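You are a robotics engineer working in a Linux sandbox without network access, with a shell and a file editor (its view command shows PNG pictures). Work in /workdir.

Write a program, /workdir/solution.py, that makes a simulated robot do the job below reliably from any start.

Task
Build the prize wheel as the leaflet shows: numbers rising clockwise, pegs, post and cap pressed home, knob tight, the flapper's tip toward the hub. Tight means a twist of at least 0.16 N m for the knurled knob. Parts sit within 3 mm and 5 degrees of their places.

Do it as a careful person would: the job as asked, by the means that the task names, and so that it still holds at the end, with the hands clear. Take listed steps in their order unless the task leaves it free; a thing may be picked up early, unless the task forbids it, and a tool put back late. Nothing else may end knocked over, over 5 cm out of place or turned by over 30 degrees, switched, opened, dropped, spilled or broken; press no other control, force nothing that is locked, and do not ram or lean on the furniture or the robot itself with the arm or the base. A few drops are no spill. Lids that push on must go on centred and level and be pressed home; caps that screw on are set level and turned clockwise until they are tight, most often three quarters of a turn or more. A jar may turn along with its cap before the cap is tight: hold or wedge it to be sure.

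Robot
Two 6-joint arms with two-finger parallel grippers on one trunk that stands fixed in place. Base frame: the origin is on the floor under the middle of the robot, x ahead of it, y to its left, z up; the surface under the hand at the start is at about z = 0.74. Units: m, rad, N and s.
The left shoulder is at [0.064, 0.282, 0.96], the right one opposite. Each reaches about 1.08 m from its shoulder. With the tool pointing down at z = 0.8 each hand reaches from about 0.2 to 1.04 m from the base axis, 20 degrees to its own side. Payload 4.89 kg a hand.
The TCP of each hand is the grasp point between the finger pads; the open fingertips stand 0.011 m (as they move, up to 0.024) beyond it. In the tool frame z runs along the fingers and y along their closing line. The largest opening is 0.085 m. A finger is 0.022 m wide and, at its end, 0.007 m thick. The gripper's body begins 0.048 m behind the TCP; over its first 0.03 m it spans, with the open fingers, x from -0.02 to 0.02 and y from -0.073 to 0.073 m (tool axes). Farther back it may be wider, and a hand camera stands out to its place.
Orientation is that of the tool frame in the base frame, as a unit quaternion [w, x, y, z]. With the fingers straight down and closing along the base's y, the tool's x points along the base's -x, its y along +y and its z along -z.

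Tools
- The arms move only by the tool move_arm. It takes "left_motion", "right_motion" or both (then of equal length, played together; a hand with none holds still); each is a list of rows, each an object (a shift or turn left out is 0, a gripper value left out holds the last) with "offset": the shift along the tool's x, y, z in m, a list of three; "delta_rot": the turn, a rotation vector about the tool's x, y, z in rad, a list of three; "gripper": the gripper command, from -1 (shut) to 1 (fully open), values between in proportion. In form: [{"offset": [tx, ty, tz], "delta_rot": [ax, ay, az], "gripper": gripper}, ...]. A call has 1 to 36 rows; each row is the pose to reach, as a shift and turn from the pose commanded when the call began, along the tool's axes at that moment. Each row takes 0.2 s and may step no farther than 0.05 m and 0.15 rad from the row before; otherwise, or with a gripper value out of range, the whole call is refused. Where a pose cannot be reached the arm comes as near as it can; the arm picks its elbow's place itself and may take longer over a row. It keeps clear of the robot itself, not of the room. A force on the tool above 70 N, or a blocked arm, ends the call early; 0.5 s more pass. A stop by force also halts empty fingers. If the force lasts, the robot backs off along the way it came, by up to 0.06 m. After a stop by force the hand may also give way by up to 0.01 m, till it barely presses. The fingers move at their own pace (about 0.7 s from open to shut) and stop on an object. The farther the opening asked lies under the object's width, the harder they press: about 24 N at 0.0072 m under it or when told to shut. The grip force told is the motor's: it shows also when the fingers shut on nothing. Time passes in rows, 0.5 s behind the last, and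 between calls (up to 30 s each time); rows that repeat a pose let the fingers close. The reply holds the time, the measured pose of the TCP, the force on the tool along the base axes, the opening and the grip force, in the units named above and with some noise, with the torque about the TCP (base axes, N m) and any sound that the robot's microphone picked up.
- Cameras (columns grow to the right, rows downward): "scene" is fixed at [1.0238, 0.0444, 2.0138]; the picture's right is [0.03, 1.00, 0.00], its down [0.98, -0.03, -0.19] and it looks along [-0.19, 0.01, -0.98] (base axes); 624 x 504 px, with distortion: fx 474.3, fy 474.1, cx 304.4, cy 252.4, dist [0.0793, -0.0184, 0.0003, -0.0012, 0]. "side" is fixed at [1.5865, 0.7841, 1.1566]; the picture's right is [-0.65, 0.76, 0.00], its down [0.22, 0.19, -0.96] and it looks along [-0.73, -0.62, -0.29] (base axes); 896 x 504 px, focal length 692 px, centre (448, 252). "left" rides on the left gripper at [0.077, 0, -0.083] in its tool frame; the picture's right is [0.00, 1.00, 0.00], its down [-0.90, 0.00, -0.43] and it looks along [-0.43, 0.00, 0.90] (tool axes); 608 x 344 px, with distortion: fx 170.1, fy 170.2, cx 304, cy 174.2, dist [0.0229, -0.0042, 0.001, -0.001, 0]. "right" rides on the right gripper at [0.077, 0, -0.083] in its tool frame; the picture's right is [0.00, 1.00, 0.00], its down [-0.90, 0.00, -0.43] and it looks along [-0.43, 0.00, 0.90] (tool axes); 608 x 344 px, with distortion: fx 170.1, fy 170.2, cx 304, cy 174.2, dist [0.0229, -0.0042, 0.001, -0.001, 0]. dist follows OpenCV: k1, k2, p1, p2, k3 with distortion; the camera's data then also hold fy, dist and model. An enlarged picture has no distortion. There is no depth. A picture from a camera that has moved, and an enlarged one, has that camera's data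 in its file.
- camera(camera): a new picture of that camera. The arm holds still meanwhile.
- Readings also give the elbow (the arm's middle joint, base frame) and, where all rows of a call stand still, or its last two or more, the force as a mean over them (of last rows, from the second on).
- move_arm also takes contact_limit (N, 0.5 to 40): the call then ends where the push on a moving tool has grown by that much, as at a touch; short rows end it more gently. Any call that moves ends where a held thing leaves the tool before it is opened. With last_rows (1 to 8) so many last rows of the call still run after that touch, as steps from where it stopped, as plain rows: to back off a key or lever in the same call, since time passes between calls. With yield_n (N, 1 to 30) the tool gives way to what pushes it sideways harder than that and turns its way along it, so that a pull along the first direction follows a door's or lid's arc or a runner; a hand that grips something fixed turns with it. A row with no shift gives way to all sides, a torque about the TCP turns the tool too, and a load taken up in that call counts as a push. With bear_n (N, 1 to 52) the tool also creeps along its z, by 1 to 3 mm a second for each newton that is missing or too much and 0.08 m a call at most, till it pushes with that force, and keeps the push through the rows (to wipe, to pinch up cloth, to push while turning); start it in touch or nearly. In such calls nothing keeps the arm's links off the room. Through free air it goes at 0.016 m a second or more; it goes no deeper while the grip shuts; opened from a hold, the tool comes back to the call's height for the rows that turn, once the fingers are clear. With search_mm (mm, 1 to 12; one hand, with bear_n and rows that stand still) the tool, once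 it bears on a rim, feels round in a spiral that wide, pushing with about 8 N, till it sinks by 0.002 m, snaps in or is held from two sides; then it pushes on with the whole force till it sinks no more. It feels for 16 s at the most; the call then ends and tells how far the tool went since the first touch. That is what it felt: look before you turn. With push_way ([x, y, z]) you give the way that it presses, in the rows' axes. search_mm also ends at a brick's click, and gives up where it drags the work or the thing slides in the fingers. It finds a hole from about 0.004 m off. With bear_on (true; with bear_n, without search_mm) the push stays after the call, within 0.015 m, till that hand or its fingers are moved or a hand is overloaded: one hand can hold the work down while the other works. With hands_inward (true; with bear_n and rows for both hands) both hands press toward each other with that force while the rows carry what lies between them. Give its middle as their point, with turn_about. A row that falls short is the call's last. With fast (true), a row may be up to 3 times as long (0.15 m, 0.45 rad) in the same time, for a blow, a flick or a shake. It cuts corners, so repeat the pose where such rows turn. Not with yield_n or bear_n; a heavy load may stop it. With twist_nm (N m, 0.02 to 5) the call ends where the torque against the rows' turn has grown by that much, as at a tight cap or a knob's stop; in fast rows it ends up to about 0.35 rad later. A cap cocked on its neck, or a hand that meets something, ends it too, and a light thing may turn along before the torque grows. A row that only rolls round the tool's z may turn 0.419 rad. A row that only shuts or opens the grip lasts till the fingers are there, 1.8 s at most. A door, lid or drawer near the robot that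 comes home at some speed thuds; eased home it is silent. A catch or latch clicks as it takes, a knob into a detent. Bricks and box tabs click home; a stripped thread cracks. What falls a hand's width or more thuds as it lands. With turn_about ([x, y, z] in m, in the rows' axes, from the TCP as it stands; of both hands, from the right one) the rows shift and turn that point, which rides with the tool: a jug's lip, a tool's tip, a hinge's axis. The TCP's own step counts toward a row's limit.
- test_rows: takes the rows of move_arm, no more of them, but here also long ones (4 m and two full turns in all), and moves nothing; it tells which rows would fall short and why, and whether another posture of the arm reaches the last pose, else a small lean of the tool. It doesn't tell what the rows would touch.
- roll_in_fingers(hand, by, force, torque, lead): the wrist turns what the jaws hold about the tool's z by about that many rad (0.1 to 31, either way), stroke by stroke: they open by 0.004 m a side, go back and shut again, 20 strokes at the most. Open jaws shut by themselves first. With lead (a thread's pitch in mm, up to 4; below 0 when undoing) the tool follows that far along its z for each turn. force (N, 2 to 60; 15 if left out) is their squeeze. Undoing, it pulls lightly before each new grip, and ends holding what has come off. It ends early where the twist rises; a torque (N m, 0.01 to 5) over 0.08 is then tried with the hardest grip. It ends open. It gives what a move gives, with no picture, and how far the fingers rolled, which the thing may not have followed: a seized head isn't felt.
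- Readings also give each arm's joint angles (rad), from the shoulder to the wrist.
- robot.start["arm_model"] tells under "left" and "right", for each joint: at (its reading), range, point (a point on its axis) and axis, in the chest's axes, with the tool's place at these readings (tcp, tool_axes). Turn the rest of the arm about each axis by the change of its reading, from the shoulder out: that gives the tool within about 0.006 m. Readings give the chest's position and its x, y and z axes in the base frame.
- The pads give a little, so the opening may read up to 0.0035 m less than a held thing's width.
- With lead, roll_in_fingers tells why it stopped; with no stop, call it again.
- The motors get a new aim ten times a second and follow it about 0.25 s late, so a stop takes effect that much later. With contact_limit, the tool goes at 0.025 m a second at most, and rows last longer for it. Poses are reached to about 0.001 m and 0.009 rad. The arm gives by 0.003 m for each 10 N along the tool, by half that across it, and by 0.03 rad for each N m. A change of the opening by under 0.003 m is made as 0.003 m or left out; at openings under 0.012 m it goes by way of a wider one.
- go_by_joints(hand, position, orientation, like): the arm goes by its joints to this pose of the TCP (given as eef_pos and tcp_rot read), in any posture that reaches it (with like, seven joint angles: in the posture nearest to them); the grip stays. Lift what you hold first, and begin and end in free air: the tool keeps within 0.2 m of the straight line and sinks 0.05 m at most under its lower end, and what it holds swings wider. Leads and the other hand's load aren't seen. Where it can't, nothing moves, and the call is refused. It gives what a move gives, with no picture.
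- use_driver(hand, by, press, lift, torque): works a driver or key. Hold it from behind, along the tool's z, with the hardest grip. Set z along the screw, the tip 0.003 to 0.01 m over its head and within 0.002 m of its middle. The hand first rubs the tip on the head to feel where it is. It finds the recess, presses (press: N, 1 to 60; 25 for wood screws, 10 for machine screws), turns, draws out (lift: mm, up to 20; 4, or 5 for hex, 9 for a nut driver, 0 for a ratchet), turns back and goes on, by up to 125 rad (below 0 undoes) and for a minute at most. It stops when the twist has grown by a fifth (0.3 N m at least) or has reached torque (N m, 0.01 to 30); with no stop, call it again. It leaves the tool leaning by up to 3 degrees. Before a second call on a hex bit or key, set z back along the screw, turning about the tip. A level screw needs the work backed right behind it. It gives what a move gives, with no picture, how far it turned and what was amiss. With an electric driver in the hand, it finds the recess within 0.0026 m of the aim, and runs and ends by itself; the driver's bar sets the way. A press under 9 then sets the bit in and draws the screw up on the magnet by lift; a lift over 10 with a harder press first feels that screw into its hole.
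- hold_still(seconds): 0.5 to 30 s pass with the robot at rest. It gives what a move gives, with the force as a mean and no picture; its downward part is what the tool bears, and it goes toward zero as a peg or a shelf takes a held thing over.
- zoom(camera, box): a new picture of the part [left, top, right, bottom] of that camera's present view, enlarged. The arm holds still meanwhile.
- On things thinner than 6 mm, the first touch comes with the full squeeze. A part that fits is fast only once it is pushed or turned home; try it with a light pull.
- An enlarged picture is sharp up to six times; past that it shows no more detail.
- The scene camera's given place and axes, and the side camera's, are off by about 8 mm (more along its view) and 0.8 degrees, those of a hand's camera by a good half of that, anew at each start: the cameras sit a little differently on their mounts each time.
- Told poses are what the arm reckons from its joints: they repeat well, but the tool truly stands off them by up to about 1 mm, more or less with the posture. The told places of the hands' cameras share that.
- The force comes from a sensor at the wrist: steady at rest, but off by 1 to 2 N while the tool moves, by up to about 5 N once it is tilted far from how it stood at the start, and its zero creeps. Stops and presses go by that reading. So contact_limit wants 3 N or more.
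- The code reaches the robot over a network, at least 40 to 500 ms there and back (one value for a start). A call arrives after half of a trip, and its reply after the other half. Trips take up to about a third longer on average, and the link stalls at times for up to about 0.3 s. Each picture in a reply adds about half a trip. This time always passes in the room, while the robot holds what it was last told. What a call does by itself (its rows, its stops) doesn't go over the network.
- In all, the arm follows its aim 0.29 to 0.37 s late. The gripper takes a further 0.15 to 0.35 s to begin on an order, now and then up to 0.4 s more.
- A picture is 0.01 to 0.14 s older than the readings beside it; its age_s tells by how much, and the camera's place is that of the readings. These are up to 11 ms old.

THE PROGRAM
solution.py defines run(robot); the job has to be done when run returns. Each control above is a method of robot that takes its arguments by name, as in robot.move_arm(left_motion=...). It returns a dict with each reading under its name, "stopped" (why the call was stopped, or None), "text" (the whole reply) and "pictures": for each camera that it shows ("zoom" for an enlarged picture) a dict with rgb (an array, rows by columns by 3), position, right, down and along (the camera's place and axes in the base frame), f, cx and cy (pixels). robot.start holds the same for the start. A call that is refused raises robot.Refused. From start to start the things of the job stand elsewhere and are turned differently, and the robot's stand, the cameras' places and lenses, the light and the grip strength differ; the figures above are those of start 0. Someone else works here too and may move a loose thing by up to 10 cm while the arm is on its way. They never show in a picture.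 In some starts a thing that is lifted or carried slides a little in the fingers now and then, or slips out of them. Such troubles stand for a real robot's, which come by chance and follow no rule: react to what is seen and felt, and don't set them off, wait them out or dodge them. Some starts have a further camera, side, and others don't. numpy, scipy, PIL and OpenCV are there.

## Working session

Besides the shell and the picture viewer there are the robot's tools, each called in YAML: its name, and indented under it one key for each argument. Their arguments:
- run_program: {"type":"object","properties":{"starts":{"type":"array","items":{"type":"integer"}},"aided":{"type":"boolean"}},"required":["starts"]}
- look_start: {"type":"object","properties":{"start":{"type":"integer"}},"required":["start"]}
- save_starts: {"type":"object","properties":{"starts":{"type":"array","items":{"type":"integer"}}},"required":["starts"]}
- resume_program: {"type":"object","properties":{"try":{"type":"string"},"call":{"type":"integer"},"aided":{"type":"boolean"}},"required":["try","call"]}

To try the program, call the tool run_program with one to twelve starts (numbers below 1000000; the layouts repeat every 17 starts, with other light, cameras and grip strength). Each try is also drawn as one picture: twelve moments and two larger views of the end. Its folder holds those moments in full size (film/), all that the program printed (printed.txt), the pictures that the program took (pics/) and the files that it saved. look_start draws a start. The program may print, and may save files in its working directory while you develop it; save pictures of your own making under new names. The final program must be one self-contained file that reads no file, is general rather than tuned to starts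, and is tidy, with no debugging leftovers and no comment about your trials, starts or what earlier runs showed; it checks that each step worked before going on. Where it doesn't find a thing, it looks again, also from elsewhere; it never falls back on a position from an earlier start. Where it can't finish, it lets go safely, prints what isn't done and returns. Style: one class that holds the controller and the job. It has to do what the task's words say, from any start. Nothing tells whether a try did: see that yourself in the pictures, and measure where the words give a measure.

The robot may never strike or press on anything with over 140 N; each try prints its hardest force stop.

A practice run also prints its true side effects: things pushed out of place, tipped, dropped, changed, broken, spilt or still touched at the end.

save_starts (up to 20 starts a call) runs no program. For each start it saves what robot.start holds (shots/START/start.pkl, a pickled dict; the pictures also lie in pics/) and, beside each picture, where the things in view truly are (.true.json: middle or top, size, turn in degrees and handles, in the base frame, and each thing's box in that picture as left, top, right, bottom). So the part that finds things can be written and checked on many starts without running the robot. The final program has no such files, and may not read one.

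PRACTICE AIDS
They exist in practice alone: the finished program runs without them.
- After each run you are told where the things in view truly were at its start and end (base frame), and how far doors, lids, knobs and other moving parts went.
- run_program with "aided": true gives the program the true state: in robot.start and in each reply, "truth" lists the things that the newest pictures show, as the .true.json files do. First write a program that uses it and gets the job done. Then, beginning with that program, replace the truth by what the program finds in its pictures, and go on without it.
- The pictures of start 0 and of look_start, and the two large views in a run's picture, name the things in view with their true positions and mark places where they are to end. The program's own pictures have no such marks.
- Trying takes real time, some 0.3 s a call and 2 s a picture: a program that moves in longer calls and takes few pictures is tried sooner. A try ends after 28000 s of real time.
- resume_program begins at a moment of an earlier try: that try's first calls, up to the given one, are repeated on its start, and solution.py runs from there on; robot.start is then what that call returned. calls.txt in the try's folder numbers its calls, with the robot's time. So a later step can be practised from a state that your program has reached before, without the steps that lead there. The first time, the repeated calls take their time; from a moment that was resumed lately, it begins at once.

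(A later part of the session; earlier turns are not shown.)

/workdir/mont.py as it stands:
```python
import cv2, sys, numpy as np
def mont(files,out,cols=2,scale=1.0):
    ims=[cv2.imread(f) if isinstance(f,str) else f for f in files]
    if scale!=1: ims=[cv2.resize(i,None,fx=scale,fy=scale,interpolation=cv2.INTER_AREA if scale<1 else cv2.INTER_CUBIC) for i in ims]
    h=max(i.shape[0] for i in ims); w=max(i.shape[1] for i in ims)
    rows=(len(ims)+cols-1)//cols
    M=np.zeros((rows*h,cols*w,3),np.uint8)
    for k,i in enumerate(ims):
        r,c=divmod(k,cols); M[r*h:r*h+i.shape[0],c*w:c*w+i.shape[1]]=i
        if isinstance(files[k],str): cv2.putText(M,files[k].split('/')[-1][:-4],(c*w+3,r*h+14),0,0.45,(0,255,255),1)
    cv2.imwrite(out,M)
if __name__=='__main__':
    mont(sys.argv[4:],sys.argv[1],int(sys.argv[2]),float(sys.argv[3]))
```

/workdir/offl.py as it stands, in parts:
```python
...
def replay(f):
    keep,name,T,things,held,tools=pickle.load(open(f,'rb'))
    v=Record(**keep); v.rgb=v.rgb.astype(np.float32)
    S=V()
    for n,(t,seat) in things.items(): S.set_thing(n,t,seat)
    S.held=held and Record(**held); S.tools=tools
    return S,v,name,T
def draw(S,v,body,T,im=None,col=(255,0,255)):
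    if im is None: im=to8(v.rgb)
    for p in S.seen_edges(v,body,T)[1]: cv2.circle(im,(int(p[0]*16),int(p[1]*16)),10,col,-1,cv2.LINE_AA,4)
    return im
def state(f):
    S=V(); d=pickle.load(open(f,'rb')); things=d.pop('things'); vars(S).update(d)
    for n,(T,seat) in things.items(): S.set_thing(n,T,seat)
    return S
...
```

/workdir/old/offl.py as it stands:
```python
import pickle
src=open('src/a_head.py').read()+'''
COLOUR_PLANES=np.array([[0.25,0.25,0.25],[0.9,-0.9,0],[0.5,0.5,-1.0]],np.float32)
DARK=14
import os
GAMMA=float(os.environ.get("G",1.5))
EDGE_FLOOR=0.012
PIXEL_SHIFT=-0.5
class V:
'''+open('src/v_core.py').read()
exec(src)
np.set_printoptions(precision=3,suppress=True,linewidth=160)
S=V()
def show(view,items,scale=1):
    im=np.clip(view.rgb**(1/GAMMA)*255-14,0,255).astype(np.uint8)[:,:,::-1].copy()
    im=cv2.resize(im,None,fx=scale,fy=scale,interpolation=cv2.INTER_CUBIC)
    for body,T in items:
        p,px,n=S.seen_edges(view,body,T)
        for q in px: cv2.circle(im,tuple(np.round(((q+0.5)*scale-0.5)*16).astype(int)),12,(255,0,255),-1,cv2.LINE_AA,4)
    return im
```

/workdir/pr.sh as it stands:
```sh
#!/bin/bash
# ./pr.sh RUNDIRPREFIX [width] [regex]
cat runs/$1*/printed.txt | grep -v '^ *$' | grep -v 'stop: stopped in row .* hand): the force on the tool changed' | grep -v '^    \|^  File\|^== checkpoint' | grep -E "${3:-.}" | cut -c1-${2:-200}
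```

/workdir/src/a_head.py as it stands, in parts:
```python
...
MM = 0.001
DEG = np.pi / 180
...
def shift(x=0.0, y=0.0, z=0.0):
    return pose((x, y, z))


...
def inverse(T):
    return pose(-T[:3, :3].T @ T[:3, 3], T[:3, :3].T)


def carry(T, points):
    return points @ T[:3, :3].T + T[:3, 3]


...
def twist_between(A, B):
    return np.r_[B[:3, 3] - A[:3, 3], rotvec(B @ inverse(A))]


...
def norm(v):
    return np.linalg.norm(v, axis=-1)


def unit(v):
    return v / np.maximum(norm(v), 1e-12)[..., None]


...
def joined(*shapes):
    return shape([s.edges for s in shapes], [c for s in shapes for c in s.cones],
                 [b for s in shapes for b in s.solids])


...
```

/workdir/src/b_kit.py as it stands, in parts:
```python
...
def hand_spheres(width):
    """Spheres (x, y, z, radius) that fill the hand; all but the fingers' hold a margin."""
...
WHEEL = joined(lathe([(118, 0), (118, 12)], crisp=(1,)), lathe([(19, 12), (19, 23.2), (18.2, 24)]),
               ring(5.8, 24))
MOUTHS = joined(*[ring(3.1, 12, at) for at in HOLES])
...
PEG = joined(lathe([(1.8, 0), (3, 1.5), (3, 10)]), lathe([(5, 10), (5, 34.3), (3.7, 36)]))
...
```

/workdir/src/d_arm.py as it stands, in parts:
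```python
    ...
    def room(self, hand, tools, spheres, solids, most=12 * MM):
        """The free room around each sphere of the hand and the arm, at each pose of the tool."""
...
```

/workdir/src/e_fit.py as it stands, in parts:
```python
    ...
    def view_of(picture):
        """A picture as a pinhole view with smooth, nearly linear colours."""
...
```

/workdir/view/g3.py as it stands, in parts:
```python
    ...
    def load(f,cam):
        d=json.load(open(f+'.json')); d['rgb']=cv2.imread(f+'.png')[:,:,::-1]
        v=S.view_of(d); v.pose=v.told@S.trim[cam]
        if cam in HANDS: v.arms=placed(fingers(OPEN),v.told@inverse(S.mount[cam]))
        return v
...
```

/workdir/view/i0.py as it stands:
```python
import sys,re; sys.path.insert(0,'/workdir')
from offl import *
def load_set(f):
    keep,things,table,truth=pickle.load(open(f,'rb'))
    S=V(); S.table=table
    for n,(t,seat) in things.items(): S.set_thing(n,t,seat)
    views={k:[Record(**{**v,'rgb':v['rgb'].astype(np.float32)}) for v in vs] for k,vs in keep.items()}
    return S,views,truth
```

View /tmp/m.png

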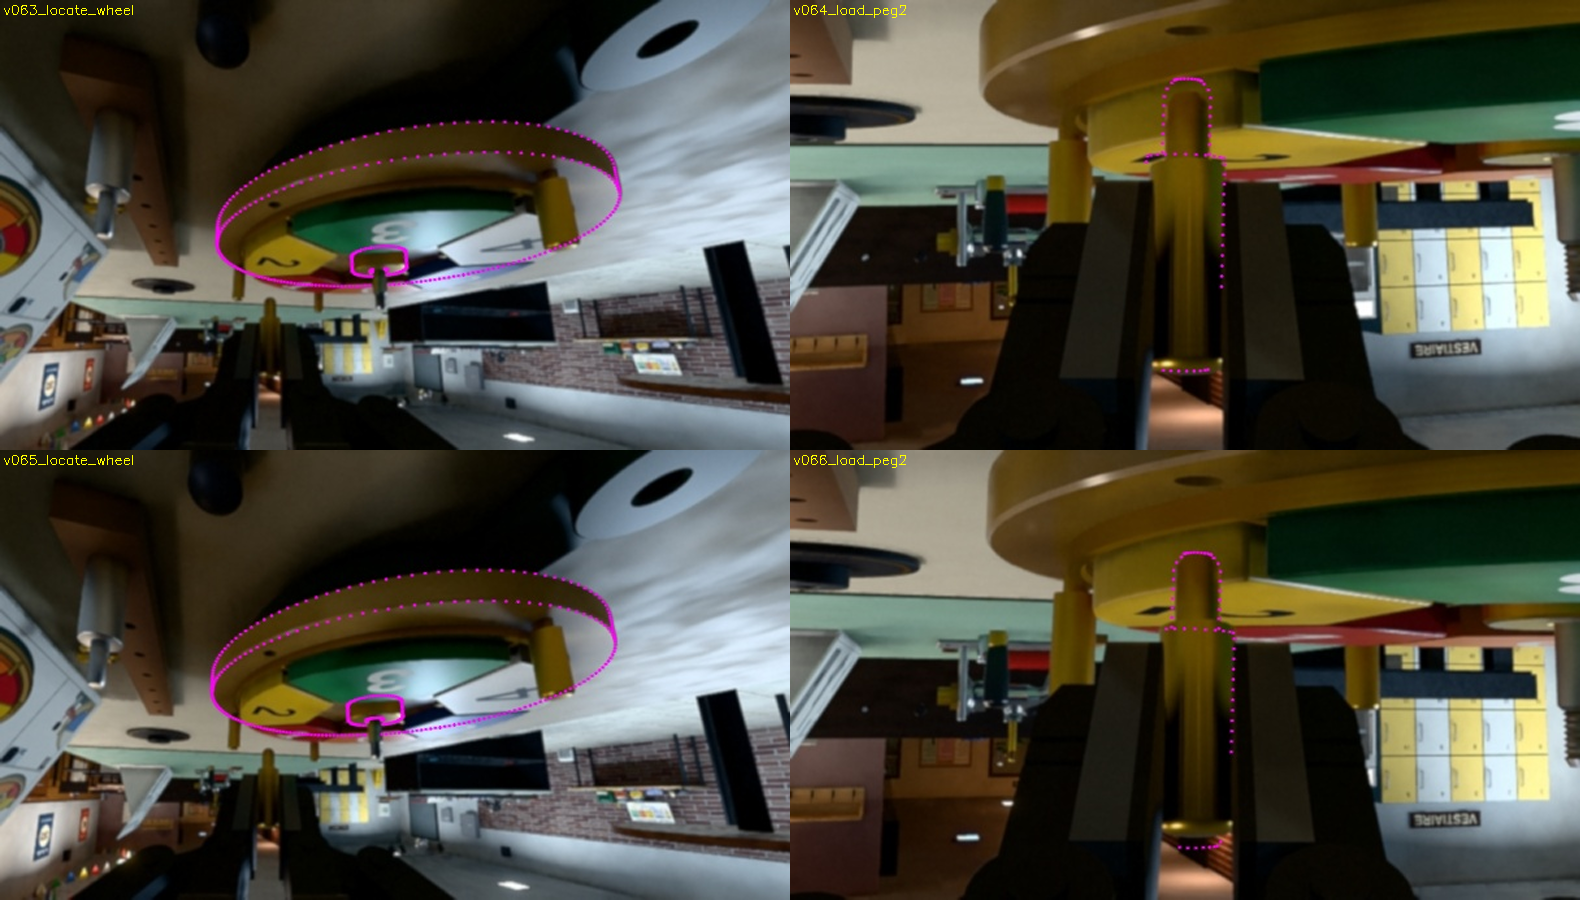

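resume_program:
  try: "039_start173"
  call: 175

```text
start 173: the program ran to its end; ended at 831 s after 264 calls; force stops 0; side effects: none; picture: runs/040_start173/film.png
truly, at the start (base frame, m): thrust bearing middle [0.604, 0.272, 0.745], turned 124.0 degrees; wooden wheel middle [0.815, -0.356, 0.752], turned 45.0 degrees; red segment middle [0.695, 0.282, 0.746], turned 70.0 degrees; yellow segment middle [0.545, 0.463, 0.746], turned -15.0 degrees; green segment middle [0.889, 0.33, 0.746], turned -174.0 degrees; white segment middle [0.438, 0.269, 0.746], turned 66.0 degrees; blue segment middle [0.767, 0.446, 0.746], turned -41.0 degrees; orange segment middle [0.904, 0.123, 0.746], turned 104.0 degrees; hub cover middle [0.504, -0.427, 0.748], turned 161.0 degrees; red flapper middle [0.67, 0.424, 0.745], turned -178.0 degrees; brass peg middle [0.593, -0.328, 0.745], turned -154.0 degrees; brass peg middle [0.494, -0.079, 0.745], turned 46.0 degrees; brass peg middle [0.492, -0.101, 0.745], turned -161.0 degrees; brass peg middle [0.531, -0.312, 0.745], turned -33.0 degrees; brass peg middle [0.622, 0.164, 0.745], turned -46.0 degrees; brass peg middle [0.528, 0.077, 0.745], turned 81.0 degrees
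truly, at the end (base frame, m): thrust bearing middle [0.69, -0.04, 0.767], turned 79.0 degrees; wooden wheel middle [0.69, -0.04, 0.784], turned 66.0 degrees; red segment middle [0.66, -0.105, 0.79], turned -25.0 degrees; yellow segment middle [0.619, -0.047, 0.79], turned -84.0 degrees; green segment middle [0.648, 0.018, 0.79], turned -145.0 degrees; white segment middle [0.72, 0.026, 0.79], turned 155.0 degrees; blue segment middle [0.761, -0.033, 0.79], turned 95.0 degrees; orange segment middle [0.731, -0.099, 0.79], turned 36.0 degrees; hub cover middle [0.504, -0.427, 0.748], turned 161.0 degrees; red flapper middle [0.67, 0.424, 0.745], turned -178.0 degrees; brass peg middle [0.591, 0.005, 0.797], turned 116.0 degrees; brass peg middle [0.788, -0.085, 0.797], turned -57.0 degrees; brass peg middle [0.779, 0.024, 0.797], turned 56.0 degrees; brass peg middle [0.7, -0.148, 0.797], turned -132.0 degrees; brass peg middle [0.68, 0.068, 0.797], turned 125.0 degrees; brass peg middle [0.601, -0.103, 0.797], turned -105.0 degrees
 l
[428 814s] XP peg 5 3.0 [ 1.98  1.2  -0.15  4.3  -0.58  8.6  -0.02  1.4 ]
[430 816s] load peg 5 0.8689 (788.7 -84.9 52.5 h108.9 t3.3) v096 [-0.17 -0.3  -0.2  -0.56 -0.01 27.06]
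   stop: stopped in row 1 (right hand): the force on the tool changed by as much as was asked; the commanded pose now l
[435 826s] XP peg 5 0.0 [ 3.03  2.6   0.17  6.1  -0.25  8.9   1.32  2.9 ]
[438 830s] locate wheel 0.8986 (689.7 -39.2 32.8 h95.2 t0.0) v097
[439 830s] inspect peg 5 0.857 (789.5 -84.4 39.1 h95.2 t1.7) v098 [  0.62  -0.53   4.29 -29.39   1.94   0.  ]
== checkpoint 439 real 795
real 795 s, 439 calls
```

```bash
cd /workdir && ./pr.sh 040_start173 200 'XP|load|Setback|heard|inspect'
```

```text
[186 358s] load peg 1 0.9045 (691.5 -149.0 51.7 h45.7 t1.3) v044 [ -0.05  -0.06  -0.15   0.71   0.21 -27.92]
[191 369s] XP peg 1 3.0 [2.77 0.8  0.83 5.5  0.5  8.3  0.34 2.4 ]
[193 370s] load peg 1 0.8011 (688.7 -149.1 50.8 h45.4 t2.1) v045 [-0.   -0.99  0.04  0.08  0.29  6.12]
[198 380s] XP peg 1 0.0 [4.87 1.8  0.97 6.3  0.14 9.8  0.44 2.4 ]
[202 384s] inspect peg 1 0.9266 (689.5 -147.8 37.7 h89.1 t0.9) v047 [  0.52  -0.37   4.16  12.1  -10.14  -0.  ]
[212 408s] load peg 6 0.7989 (596.5 -91.5 51.7 h73.4 t1.6) v052 [ 0.15 -0.59 -0.05 -0.24  0.51 15.81]
[217 418s] XP peg 6 4.5 [ 2.05  1.   -0.14  5.4  -0.32 10.    0.19  1.2 ]
[219 420s] load peg 6 0.7879 (598.0 -95.1 51.5 h72.1 t1.1) v053 [-0.08  0.05 -0.1  -0.53  0.32 29.57]
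[224 430s] XP peg 6 0.0 [3.74 1.5  0.52 7.1  0.15 8.3  0.48 2.  ]
[228 434s] inspect peg 6 0.9428 (597.4 -92.7 38.4 h89.8 t2.3) v055 [ -0.04  -0.4    5.12 -37.82 -10.8   -0.  ]
[239 460s] load peg 3 0.9436 (688.9 68.1 50.5 h-61.0 t1.3) v059 [ 0.74 -0.18  0.29 -0.33  0.36 20.95]
[244 470s] XP peg 3 3.0 [2.76 1.4  1.13 1.5  0.35 6.6  0.7  1.3 ]
[246 472s] load peg 3 0.9184 (693.0 67.6 51.4 h-61.1 t1.9) v060 [ 0.16  0.06 -0.08 -0.01  0.38 -0.19]
[250 480s] XP peg 3 0.0 [2.91 2.3  1.16 3.4  0.23 6.5  0.58 2.7 ]
[254 484s] inspect peg 3 0.9546 (690.5 67.7 38.4 h89.9 t1.8) v062 [-0.29 -0.39  4.75 31.91 -1.72  0.  ]
[266 515s] load peg 2 0.6862 (595.5 12.1 51.7 h-76.0 t3.3) v065 [ 0.14 -0.49  0.   -0.41 -0.15 36.64]
[271 524s] XP peg 2 4.5 [12.62  1.4  12.52  3.5  12.24  7.7  12.92  1.3 ]
[273 526s] load peg 2 0.6554 (593.5 7.3 51.1 h-75.0 t1.3) v066 [  0.3   -0.73   0.3    0.26  -0.16 -29.08]
[277 534s] XP peg 2 0.0 [11.59  2.2  11.42  5.7  11.22  8.   11.73  1.7 ]
[282 541s] load peg 2 0.7121 (595.9 11.0 51.6 h-73.2 t1.6) v068 [ 0.95 -0.04  0.96  0.08 -0.09 -7.68]
[286 549s] XP peg 2 4.5 [9.93 2.2  9.73 3.7  9.38 8.3  9.76 2.7 ]
[288 551s] load peg 2 0.7036 (593.6 6.6 51.6 h-73.3 t1.7) v069 [ 0.26  0.41  0.32 -0.01  0.23  2.68]
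[293 560s] XP peg 2 0.0 [9.19 2.4  8.85 5.2  8.52 8.4  9.32 2.4 ]
[298 567s] load peg 2 0.6444 (592.9 7.0 52.6 h-71.8 t2.4) v071 [-0.16 -0.39 -0.2  -0.14 -0.02  8.35]
[302 576s] XP peg 2 4.5 [8.62 2.8  8.53 4.1  8.05 9.   8.42 2.4 ]
[304 577s] load peg 2 0.6739 (591.6 2.1 52.7 h-71.5 t1.5) v072 [-0.13  0.16  0.06  0.15  0.04 -7.31]
[309 587s] XP peg 2 0.0 [8.21 2.6  7.89 5.8  7.71 9.1  8.49 2.5 ]
Setback: the peg 2 doesn't go into its seat.
[338 639s] load peg 2 0.9052 (591.1 4.4 53.1 h-55.7 t3.1) v076 [ 0.09 -0.57 -0.39 -0.62  0.53 36.72]
[342 647s] XP peg 2 4.5 [ 2.07  1.2  -0.38  2.5  -0.83  7.7  -0.58  2.  ]
[344 649s] load peg 2 0.9645 (590.4 0.4 52.5 h-55.9 t1.8) v077 [-0.24  0.52 -0.35  0.15  0.17 -8.41]
[349 659s] XP peg 2 0.0 [3.05 2.   0.91 4.3  0.53 7.1  0.96 2.  ]
[353 663s] inspect peg 2 0.8933 (592.0 1.6 38.9 h96.1 t1.8) v079 [-1.85 -0.9   3.99 31.52  1.78  0.  ]
[379 722s] load peg 4 0.8788 (778.3 24.8 52.6 h-115.0 t1.6) v085 [ 0.27 -0.34  0.05 -0.7   0.52 35.35]
[384 732s] XP peg 4 4.5 [5.24 2.5  4.88 5.7  4.74 7.6  5.45 2.3 ]
[386 733s] load peg 4 0.8883 (775.8 28.1 52.2 h-115.2 t1.6) v086 [-0.04  0.25 -0.2   0.14  0.29 -3.66]
[391 744s] XP peg 4 0.0 [ 2.61  2.2   0.31  5.2  -0.17  8.3   0.46  2.4 ]
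[395 747s] inspect peg 4 0.9249 (776.6 23.5 37.9 h96.9 t0.9) v088 [ -1.73   0.74   3.43  10.28 -11.98   0.  ]
[423 804s] load peg 5 0.8422 (790.3 -82.6 52.7 h109.9 t2.8) v095 [-0.28 -0.48 -0.26 -0.46  0.2  25.35]
[428 814s] XP peg 5 3.0 [ 1.98  1.2  -0.15  4.3  -0.58  8.6  -0.02  1.4 ]
[430 816s] load peg 5 0.8689 (788.7 -84.9 52.5 h108.9 t3.3) v096 [-0.17 -0.3  -0.2  -0.56 -0.01 27.06]
[435 826s] XP peg 5 0.0 [ 3.03  2.6   0.17  6.1  -0.25  8.9   1.32  2.9 ]
[439 830s] inspect peg 5 0.857 (789.5 -84.4 39.1 h95.2 t1.7) v098 [  0.62  -0.53   4.29 -29.39   1.94   0.  ]
```

```bash
cd /workdir && cat > view/c1.py <<'EOF'
from i0 import *
S,v,n,T=replay(glob.glob(sys.argv[1])[0]); hand=S.held.hand
tool=shift(z=float(sys.argv[2])*MM-(T[2,3]-0.74))@S.tools[hand]
print('tool',tool)
sp=hand_spheres(S.held.width)
for name,th in S.things.items():
    if name==n: continue
    r=S.room(hand,tool[None],sp,th.solids,0.03)[0]; r0=S.room(hand,tool[None],sp,[],0.03)[0]
    r=np.where(r<r0,r,0.03); k=r.argmin()
    if r[k]<0.02: print(name,'%.1f'%(r[k]/MM),(sp[k]/MM) if k<len(sp) else 'arm %d'%(k-len(sp)))
k=r0.argmin(); print('table',r0[k]/MM,(sp[k]/MM) if k<len(sp) else 'arm %d'%(k-len(sp)))
EOF
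python3 view/c1.py 'runs/040_start173/v065*.pkl' 45; python3 view/c1.py 'runs/040_start173/v065*.pkl' 34;  python3 view/c1.py 'runs/040_start173/v076*.pkl' 34; ./pr.sh 040_start173 200 | grep -B8 -A3 'XP peg 2 4.5 .12'; ls runs/040_start173/film; grep -n "" runs/040_start173/calls.txt | sed -n 262,275p | cut -c1-250
```

```text
tool [[-0.128  0.965  0.231  0.589]
 [ 0.539  0.263 -0.8    0.034]
 [-0.832  0.022 -0.554  0.82 ]
 [ 0.     0.     0.     1.   ]]
wheel 10.7 [ 7.7    8.3   20.535  3.3  ]
segment 2 15.0 [ 7.7    8.3   20.535  3.3  ]
segment 3 9.4 [ 2.6    8.3   20.535  3.3  ]
table 30.0 [-7.7    8.3   20.535  3.3  ]
tool [[-0.128  0.965  0.231  0.589]
 [ 0.539  0.263 -0.8    0.034]
 [-0.832  0.022 -0.554  0.809]
 [ 0.     0.     0.     1.   ]]
wheel 3.3 [ 7.7   -8.3   20.535  3.3  ]
segment 2 9.5 [-2.6    8.3   20.535  3.3  ]
segment 3 5.4 [-2.6    8.3   20.535  3.3  ]
table 29.195724812052237 [  83.  -14. -101.   26.]
tool [[-0.386  0.815  0.433  0.578]
 [ 0.565  0.579 -0.587  0.022]
 [-0.729  0.018 -0.684  0.811]
 [ 0.     0.     0.     1.   ]]
wheel 3.2 [ 7.7    8.3   20.535  3.3  ]
leaflet 0.7 arm 26
segment 2 10.1 [-7.7    8.3   20.535  3.3  ]
segment 3 6.1 [-7.7    8.3   20.535  3.3  ]
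post 11.4 [  0.    -32.5   -48.165  24.   ]
table 30.0 [-7.7    8.3   20.535  3.3  ]
[253 484s] locate wheel 0.8602 (689.8 -41.4 31.7 h89.9 t0.0) v061
[254 484s] inspect peg 3 0.9546 (690.5 67.7 38.4 h89.9 t1.8) v062 [-0.29 -0.39  4.75 31.91 -1.72  0.  ]
[254 484s] plan peg 2 right  tilt 35 w10 cost 1.1 turn 0 
[258 498s] locate peg 2 0.9842 (609.8 -319.2 4.8 h-154.1 t90.0) v063
[260 502s] at grasp [-0.48  0.27 -0.67  1.02  0.06  0.97] [ 0.2  0.2 -0.5]
[261 504s] grip 0.0101 0.01 [-0.3 -0.4  1.1]
[264 511s] locate wheel 0.8789 (691.2 -42.1 32.1 h90.2 t0.0) v064
[266 515s] load peg 2 0.6862 (595.5 12.1 51.7 h-76.0 t3.3) v065 [ 0.14 -0.49  0.   -0.41 -0.15 36.64]
[271 524s] XP peg 2 4.5 [12.62  1.4  12.52  3.5  12.24  7.7  12.92  1.3 ]
[273 526s] load peg 2 0.6554 (593.5 7.3 51.1 h-75.0 t1.3) v066 [  0.3   -0.73   0.3    0.26  -0.16 -29.08]
[277 534s] XP peg 2 0.0 [11.59  2.2  11.42  5.7  11.22  8.   11.73  1.7 ]
[280 537s] locate wheel 0.9708 (691.6 -41.2 32.5 h91.9 t0.0) v067
00_0s.png
01_36s.png
02_76s.png
03_111s.png
04_162s.png
05_205s.png
06_287s.png
07_361s.png
08_502s.png
09_607s.png
10_788s.png
11_831s.png
262:262 505.4 s move_arm
263:263 511.3 s move_arm
264:264 511.7 s zoom
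265:265 514.7 s move_arm
266:266 515.1 s zoom
267:267 517.1 s move_arm
268:268 519.3 s move_arm
269:269 521.6 s move_arm
270:270 523.0 s move_arm
271:271 524.5 s move_arm
272:272 525.9 s move_arm
273:273 526.3 s zoom
274:274 528.2 s move_arm
275:275 530.5 s move_arm
```

```bash
cd /workdir && cat > solution.py <<'EOF'
import numpy as np
def run(robot):
    r=robot.camera(camera="right")
    print(r["text"][:900])
    robot.zoom(camera="right",box=[204,80,404,280])
    try:
        robot.zoom(camera="side",box=[330,150,600,330])
    except Exception as e: print(e)
    robot.zoom(camera="scene",box=[240,130,380,250])
EOF
```

```text
(no output)
```

resume_program:
  try: "040_start173"
  call: 276

```text
start 173: the program ran to its end; ended at 535 s after 4 calls; force stops 0; side effects: wheel peg is still touched; picture: runs/041_start173/film.png
truly, at the start (base frame, m): thrust bearing middle [0.604, 0.272, 0.745], turned 124.0 degrees; wooden wheel middle [0.815, -0.356, 0.752], turned 45.0 degrees; red segment middle [0.695, 0.282, 0.746], turned 70.0 degrees; yellow segment middle [0.545, 0.463, 0.746], turned -15.0 degrees; green segment middle [0.889, 0.33, 0.746], turned -174.0 degrees; white segment middle [0.438, 0.269, 0.746], turned 66.0 degrees; blue segment middle [0.767, 0.446, 0.746], turned -41.0 degrees; orange segment middle [0.904, 0.123, 0.746], turned 104.0 degrees; hub cover middle [0.504, -0.427, 0.748], turned 161.0 degrees; red flapper middle [0.67, 0.424, 0.745], turned -178.0 degrees; brass peg middle [0.593, -0.328, 0.745], turned -154.0 degrees; brass peg middle [0.494, -0.079, 0.745], turned 46.0 degrees; brass peg middle [0.492, -0.101, 0.745], turned -161.0 degrees; brass peg middle [0.531, -0.312, 0.745], turned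 -33.0 degrees; brass peg middle [0.622, 0.164, 0.745], turned -46.0 degrees; brass peg middle [0.528, 0.077, 0.745], turned 81.0 degrees
truly, at the end (base frame, m): wooden wheel middle [0.69, -0.04, 0.785], turned 60.0 degrees; red segment middle [0.654, -0.103, 0.791], turned -31.0 degrees; yellow segment middle [0.618, -0.04, 0.788], turned -90.0 degrees; green segment middle [0.654, 0.022, 0.788], turned -150.0 degrees; white segment middle [0.725, 0.023, 0.791], turned 150.0 degrees; blue segment middle [0.761, -0.04, 0.794], turned 90.0 degrees; orange segment middle [0.725, -0.101, 0.794], turned 30.0 degrees; hub cover middle [0.504, -0.427, 0.748], turned 161.0 degrees; red flapper middle [0.67, 0.424, 0.745], turned -178.0 degrees; brass peg middle [0.596, 0.01, 0.798], turned 103.0 degrees; brass peg middle [0.494, -0.079, 0.745], turned 46.0 degrees; brass peg middle [0.492, -0.101, 0.745], turned -161.0 degrees; brass peg middle [0.69, -0.149, 0.801], turned -138.0 degrees; brass peg middle [0.69, 0.069, 0.795], turned 122.0 degrees; brass peg middle [0.595, -0.094, 0.795], turned -108.0 degrees; knurled knob middle [0.674, 0.187, 0.749], turned 77.0 degrees
taken
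```

```bash
cd /workdir && ls runs/041_start173/pics | tail -12; cat runs/041_start173/printed.txt | head -30; python3 mont.py /tmp/m.png 2 1.2 $(ls runs/041_start173/pics/*.png | tail -4)
```

```text
320_right.json
320_right.png
321_zoom.json
321_zoom.png
322_zoom.json
322_zoom.png
323_zoom.json
323_zoom.png
taken
```

View /tmp/m.png

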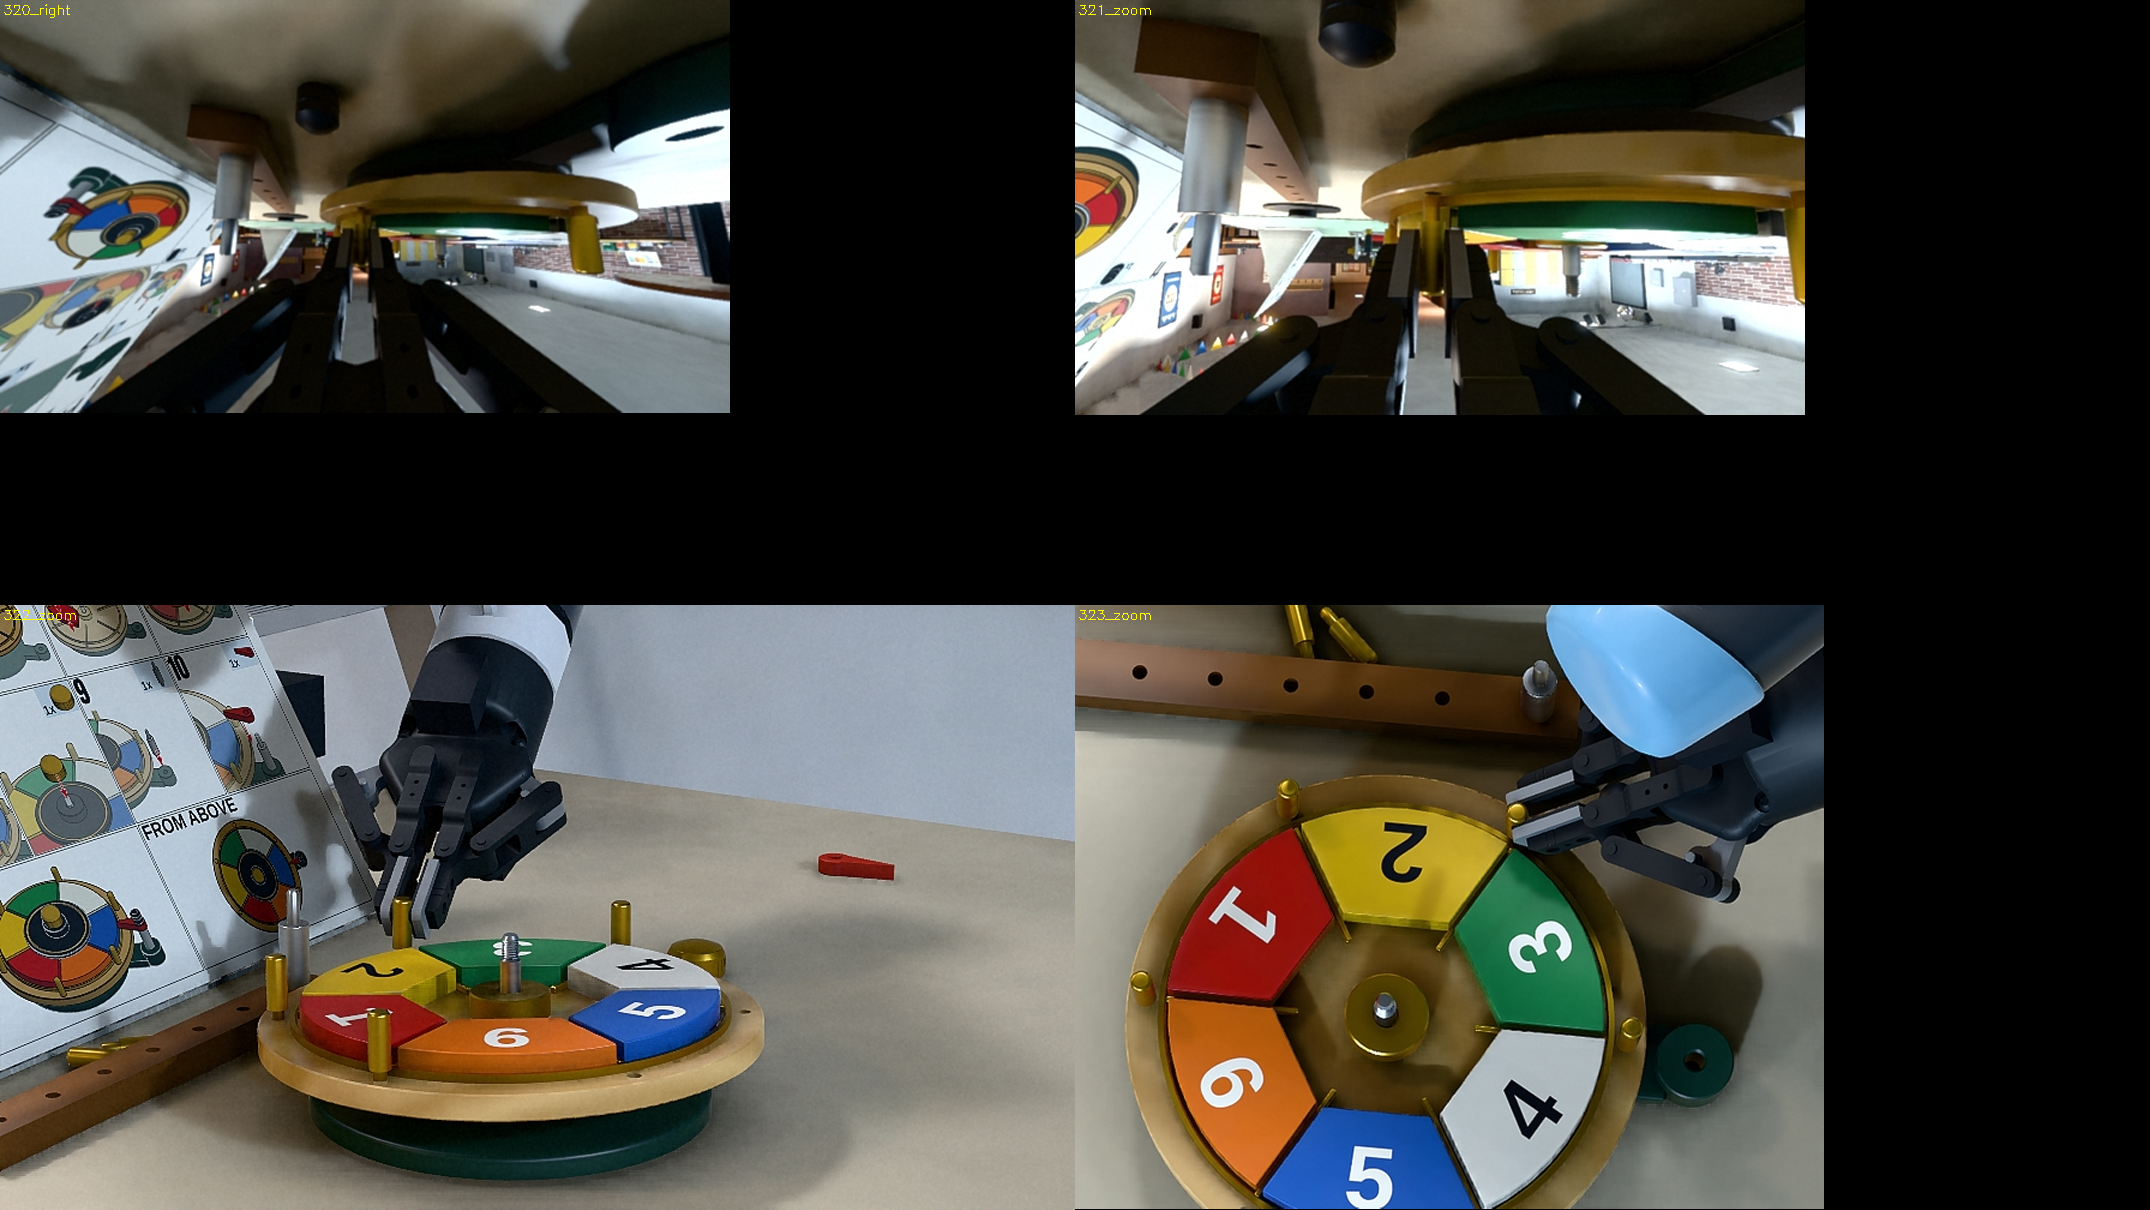

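```bash
cd /workdir && cat > view/c2.py <<'EOF'
from i0 import *
S,v,n,T=replay(glob.glob('runs/040_start173/v066*.pkl')[0])
St=state('runs/040_start173/state0254.pkl')
grip=inverse(S.tools['right'])@T
print('grip',grip,'\ntrim',twist_between(np.eye(4),St.trim['right'])/MM)
d=json.load(open('runs/041_start173/pics/321_zoom.json')); d['rgb']=cv2.imread('runs/041_start173/pics/321_zoom.png')[:,:,::-1]
w=S.view_of(d); w.pose=w.told@St.trim['right']; tool=w.told@inverse(St.mount['right'])
print('tool',tool[:3,3],'peg',(tool@grip)[:3,3],'mid',carry(tool@grip,np.array([0,0,0.018])))
im=draw(S,w,PEG,tool@grip); im=draw(S,w,joined(WHEEL,MOUTHS),S.things['wheel'].T,im,(0,255,0))
a=cv2.resize(im[100:300,200:450],None,fx=4,fy=4,interpolation=cv2.INTER_CUBIC)
b=cv2.resize(cv2.imread('runs/041_start173/pics/321_zoom.png')[100:300,200:450],None,fx=4,fy=4,interpolation=cv2.INTER_CUBIC)
cv2.imwrite('/tmp/m.png',np.hstack([a,b]))
EOF
python3 view/c2.py; sed -n 270,282p runs/041_start173/calls.txt
```

```text
grip [[-0.574 -0.008 -0.819  0.017]
 [-0.005  1.    -0.007 -0.001]
 [ 0.819  0.    -0.574  0.038]
 [ 0.     0.     0.     1.   ]] 
trim [ 0.56   2.907  2.057  1.277  9.196 -7.486]
tool [0.592 0.031 0.815] peg [0.596 0.009 0.78 ] mid [0.596 0.01  0.798]
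270 523.3 s move_arm
271 524.8 s move_arm
272 526.2 s move_arm
273 526.6 s zoom
274 528.4 s move_arm
275 530.7 s move_arm
276 532.9 s move_arm
277 533.3 s camera
278 533.9 s zoom
279 534.5 s zoom
280 535.1 s zoom
```

View /tmp/m.png

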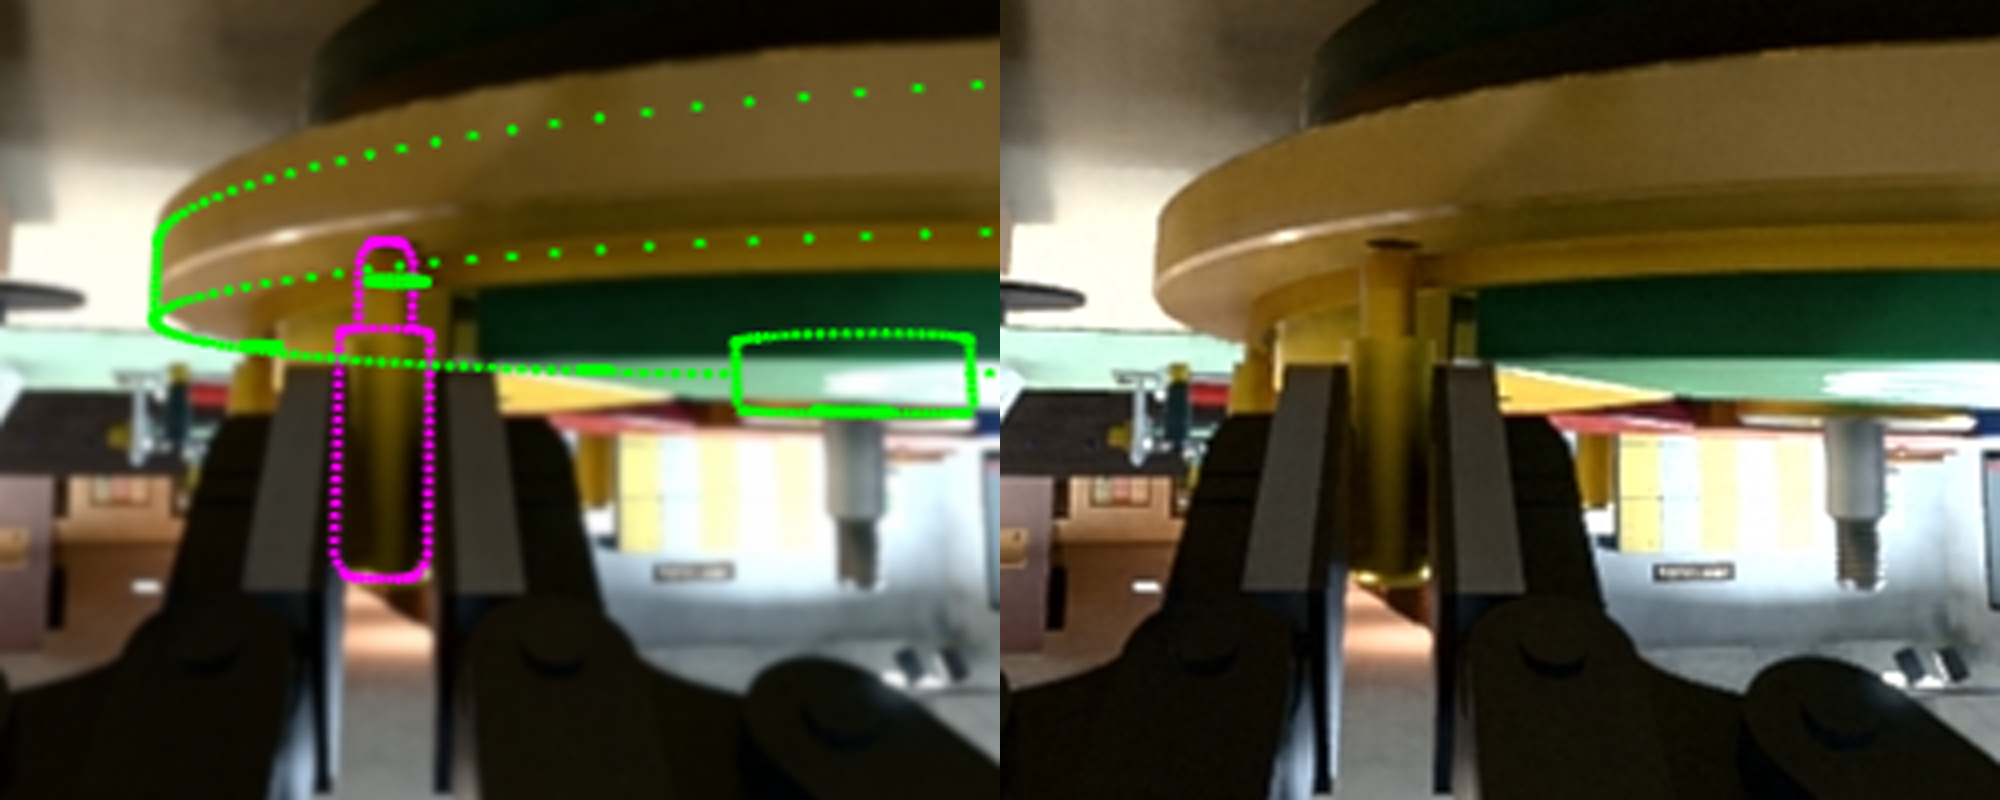

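```bash
cd /workdir && cat > view/c3.py <<'EOF'
from i0 import *
rows=[]
for run in sorted(glob.glob('runs/039_*'))+sorted(glob.glob('runs/03[0-7]_*')):
    fs=sorted(glob.glob(run+'/v*_locate_wheel.pkl')); data=[]
    for f in fs:
        keep,name,T,things,held,tools=pickle.load(open(f,'rb'))
        if things['wheel'][1] is None: continue
        eye=keep['pose'][:3,3]; d=T[:3,3]-eye
        data.append((f,T,eye,np.arctan2(-d[2]-0.012,norm(d[:2]))/DEG,held and held['name']))
    steep=[x[1][:3,3] for x in data if x[3]>45]
    if len(steep)<5: continue
    ref=np.median(steep,0)
    for f,T,eye,el,h in data:
        u=unit((T[:3,3]-eye)[:2]); e=(T[:3,3]-ref)/MM
        rows.append((el,e[:2]@u,np.cross(u,e[:2]),e[2],f,h))
pickle.dump(rows,open('view/wheelerr.pkl','wb'))
a=np.array([r[:4] for r in rows])
for lo,hi in((0,15),(15,20),(20,25),(25,30),(30,40),(40,60),(60,91)):
    m=(a[:,0]>=lo)&(a[:,0]<hi)&(norm(a[:,1:3])<6)
    if m.any(): print(lo,hi,m.sum(),'mean',a[m,1:].mean(0),'sd',a[m,1:].std(0))
for r in rows:
    if r[0]<30 and 1.8<abs(r[1]): print('%.0f %.1f %.1f %.1f'%r[:4],r[4][5:],r[5])
EOF
python3 view/c3.py
```

```text
0 15 26 mean [ 0.722 -0.088  0.268] sd [0.986 0.545 0.397]
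15 20 88 mean [0.591 0.12  0.469] sd [1.163 0.63  0.347]
20 25 11 mean [0.935 0.248 0.309] sd [1.341 0.75  0.277]
25 30 9 mean [ 0.089 -0.35  -0.056] sd [0.647 0.433 0.169]
30 40 46 mean [ 0.277 -0.611 -0.096] sd [0.854 0.879 0.24 ]
40 60 254 mean [0.349 0.072 0.02 ] sd [0.622 0.672 0.313]
60 91 267 mean [ 0.044 -0.016 -0.002] sd [0.378 0.471 0.213]
12 1.8 0.4 0.3 039_start170/v047_locate_wheel.pkl None
17 -2.1 -0.7 0.0 039_start170/v050_locate_wheel.pkl peg 2
18 -1.9 0.5 0.6 039_start170/v079_locate_wheel.pkl peg 6
18 -1.9 0.8 0.4 039_start171/v059_locate_wheel.pkl peg 1
21 2.4 -0.1 0.2 039_start173/v045_locate_wheel.pkl None
18 2.9 0.4 0.0 039_start173/v050_locate_wheel.pkl peg 6
19 3.0 0.3 -0.2 039_start173/v052_locate_wheel.pkl peg 6
21 3.1 0.1 -0.1 039_start173/v054_locate_wheel.pkl None
17 1.9 0.0 0.7 039_start173/v063_locate_wheel.pkl peg 2
18 -2.2 1.2 0.3 039_start174/v057_locate_wheel.pkl peg 6
14 1.9 -0.9 0.4 039_start176/v068_locate_wheel.pkl None
20 1.8 -1.5 0.5 039_start176/v087_locate_wheel.pkl None
17 2.8 0.5 0.9 039_start179/v054_locate_wheel.pkl peg 4
19 2.6 0.2 1.0 039_start179/v056_locate_wheel.pkl None
18 2.2 0.7 1.2 039_start179/v061_locate_wheel.pkl None
13 1.9 0.5 0.7 039_start179/v068_locate_wheel.pkl None
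9 2.4 0.2 0.9 033_start36/v052_locate_wheel.pkl None
18 2.0 0.0 0.5 033_start94/v052_locate_wheel.pkl None
20 2.0 0.3 0.5 033_start94/v070_locate_wheel.pkl None
19 2.1 0.4 0.6 033_start94/v089_locate_wheel.pkl None/workdir/view/c3.py:15: DeprecationWarning: Arrays of 2-dimensional vectors are deprecated. Use arrays of 3-dimensional vectors instead. (deprecated in NumPy 2.0)
  rows.append((el,e[:2]@u,np.cross(u,e[:2]),e[2],f,h))
```

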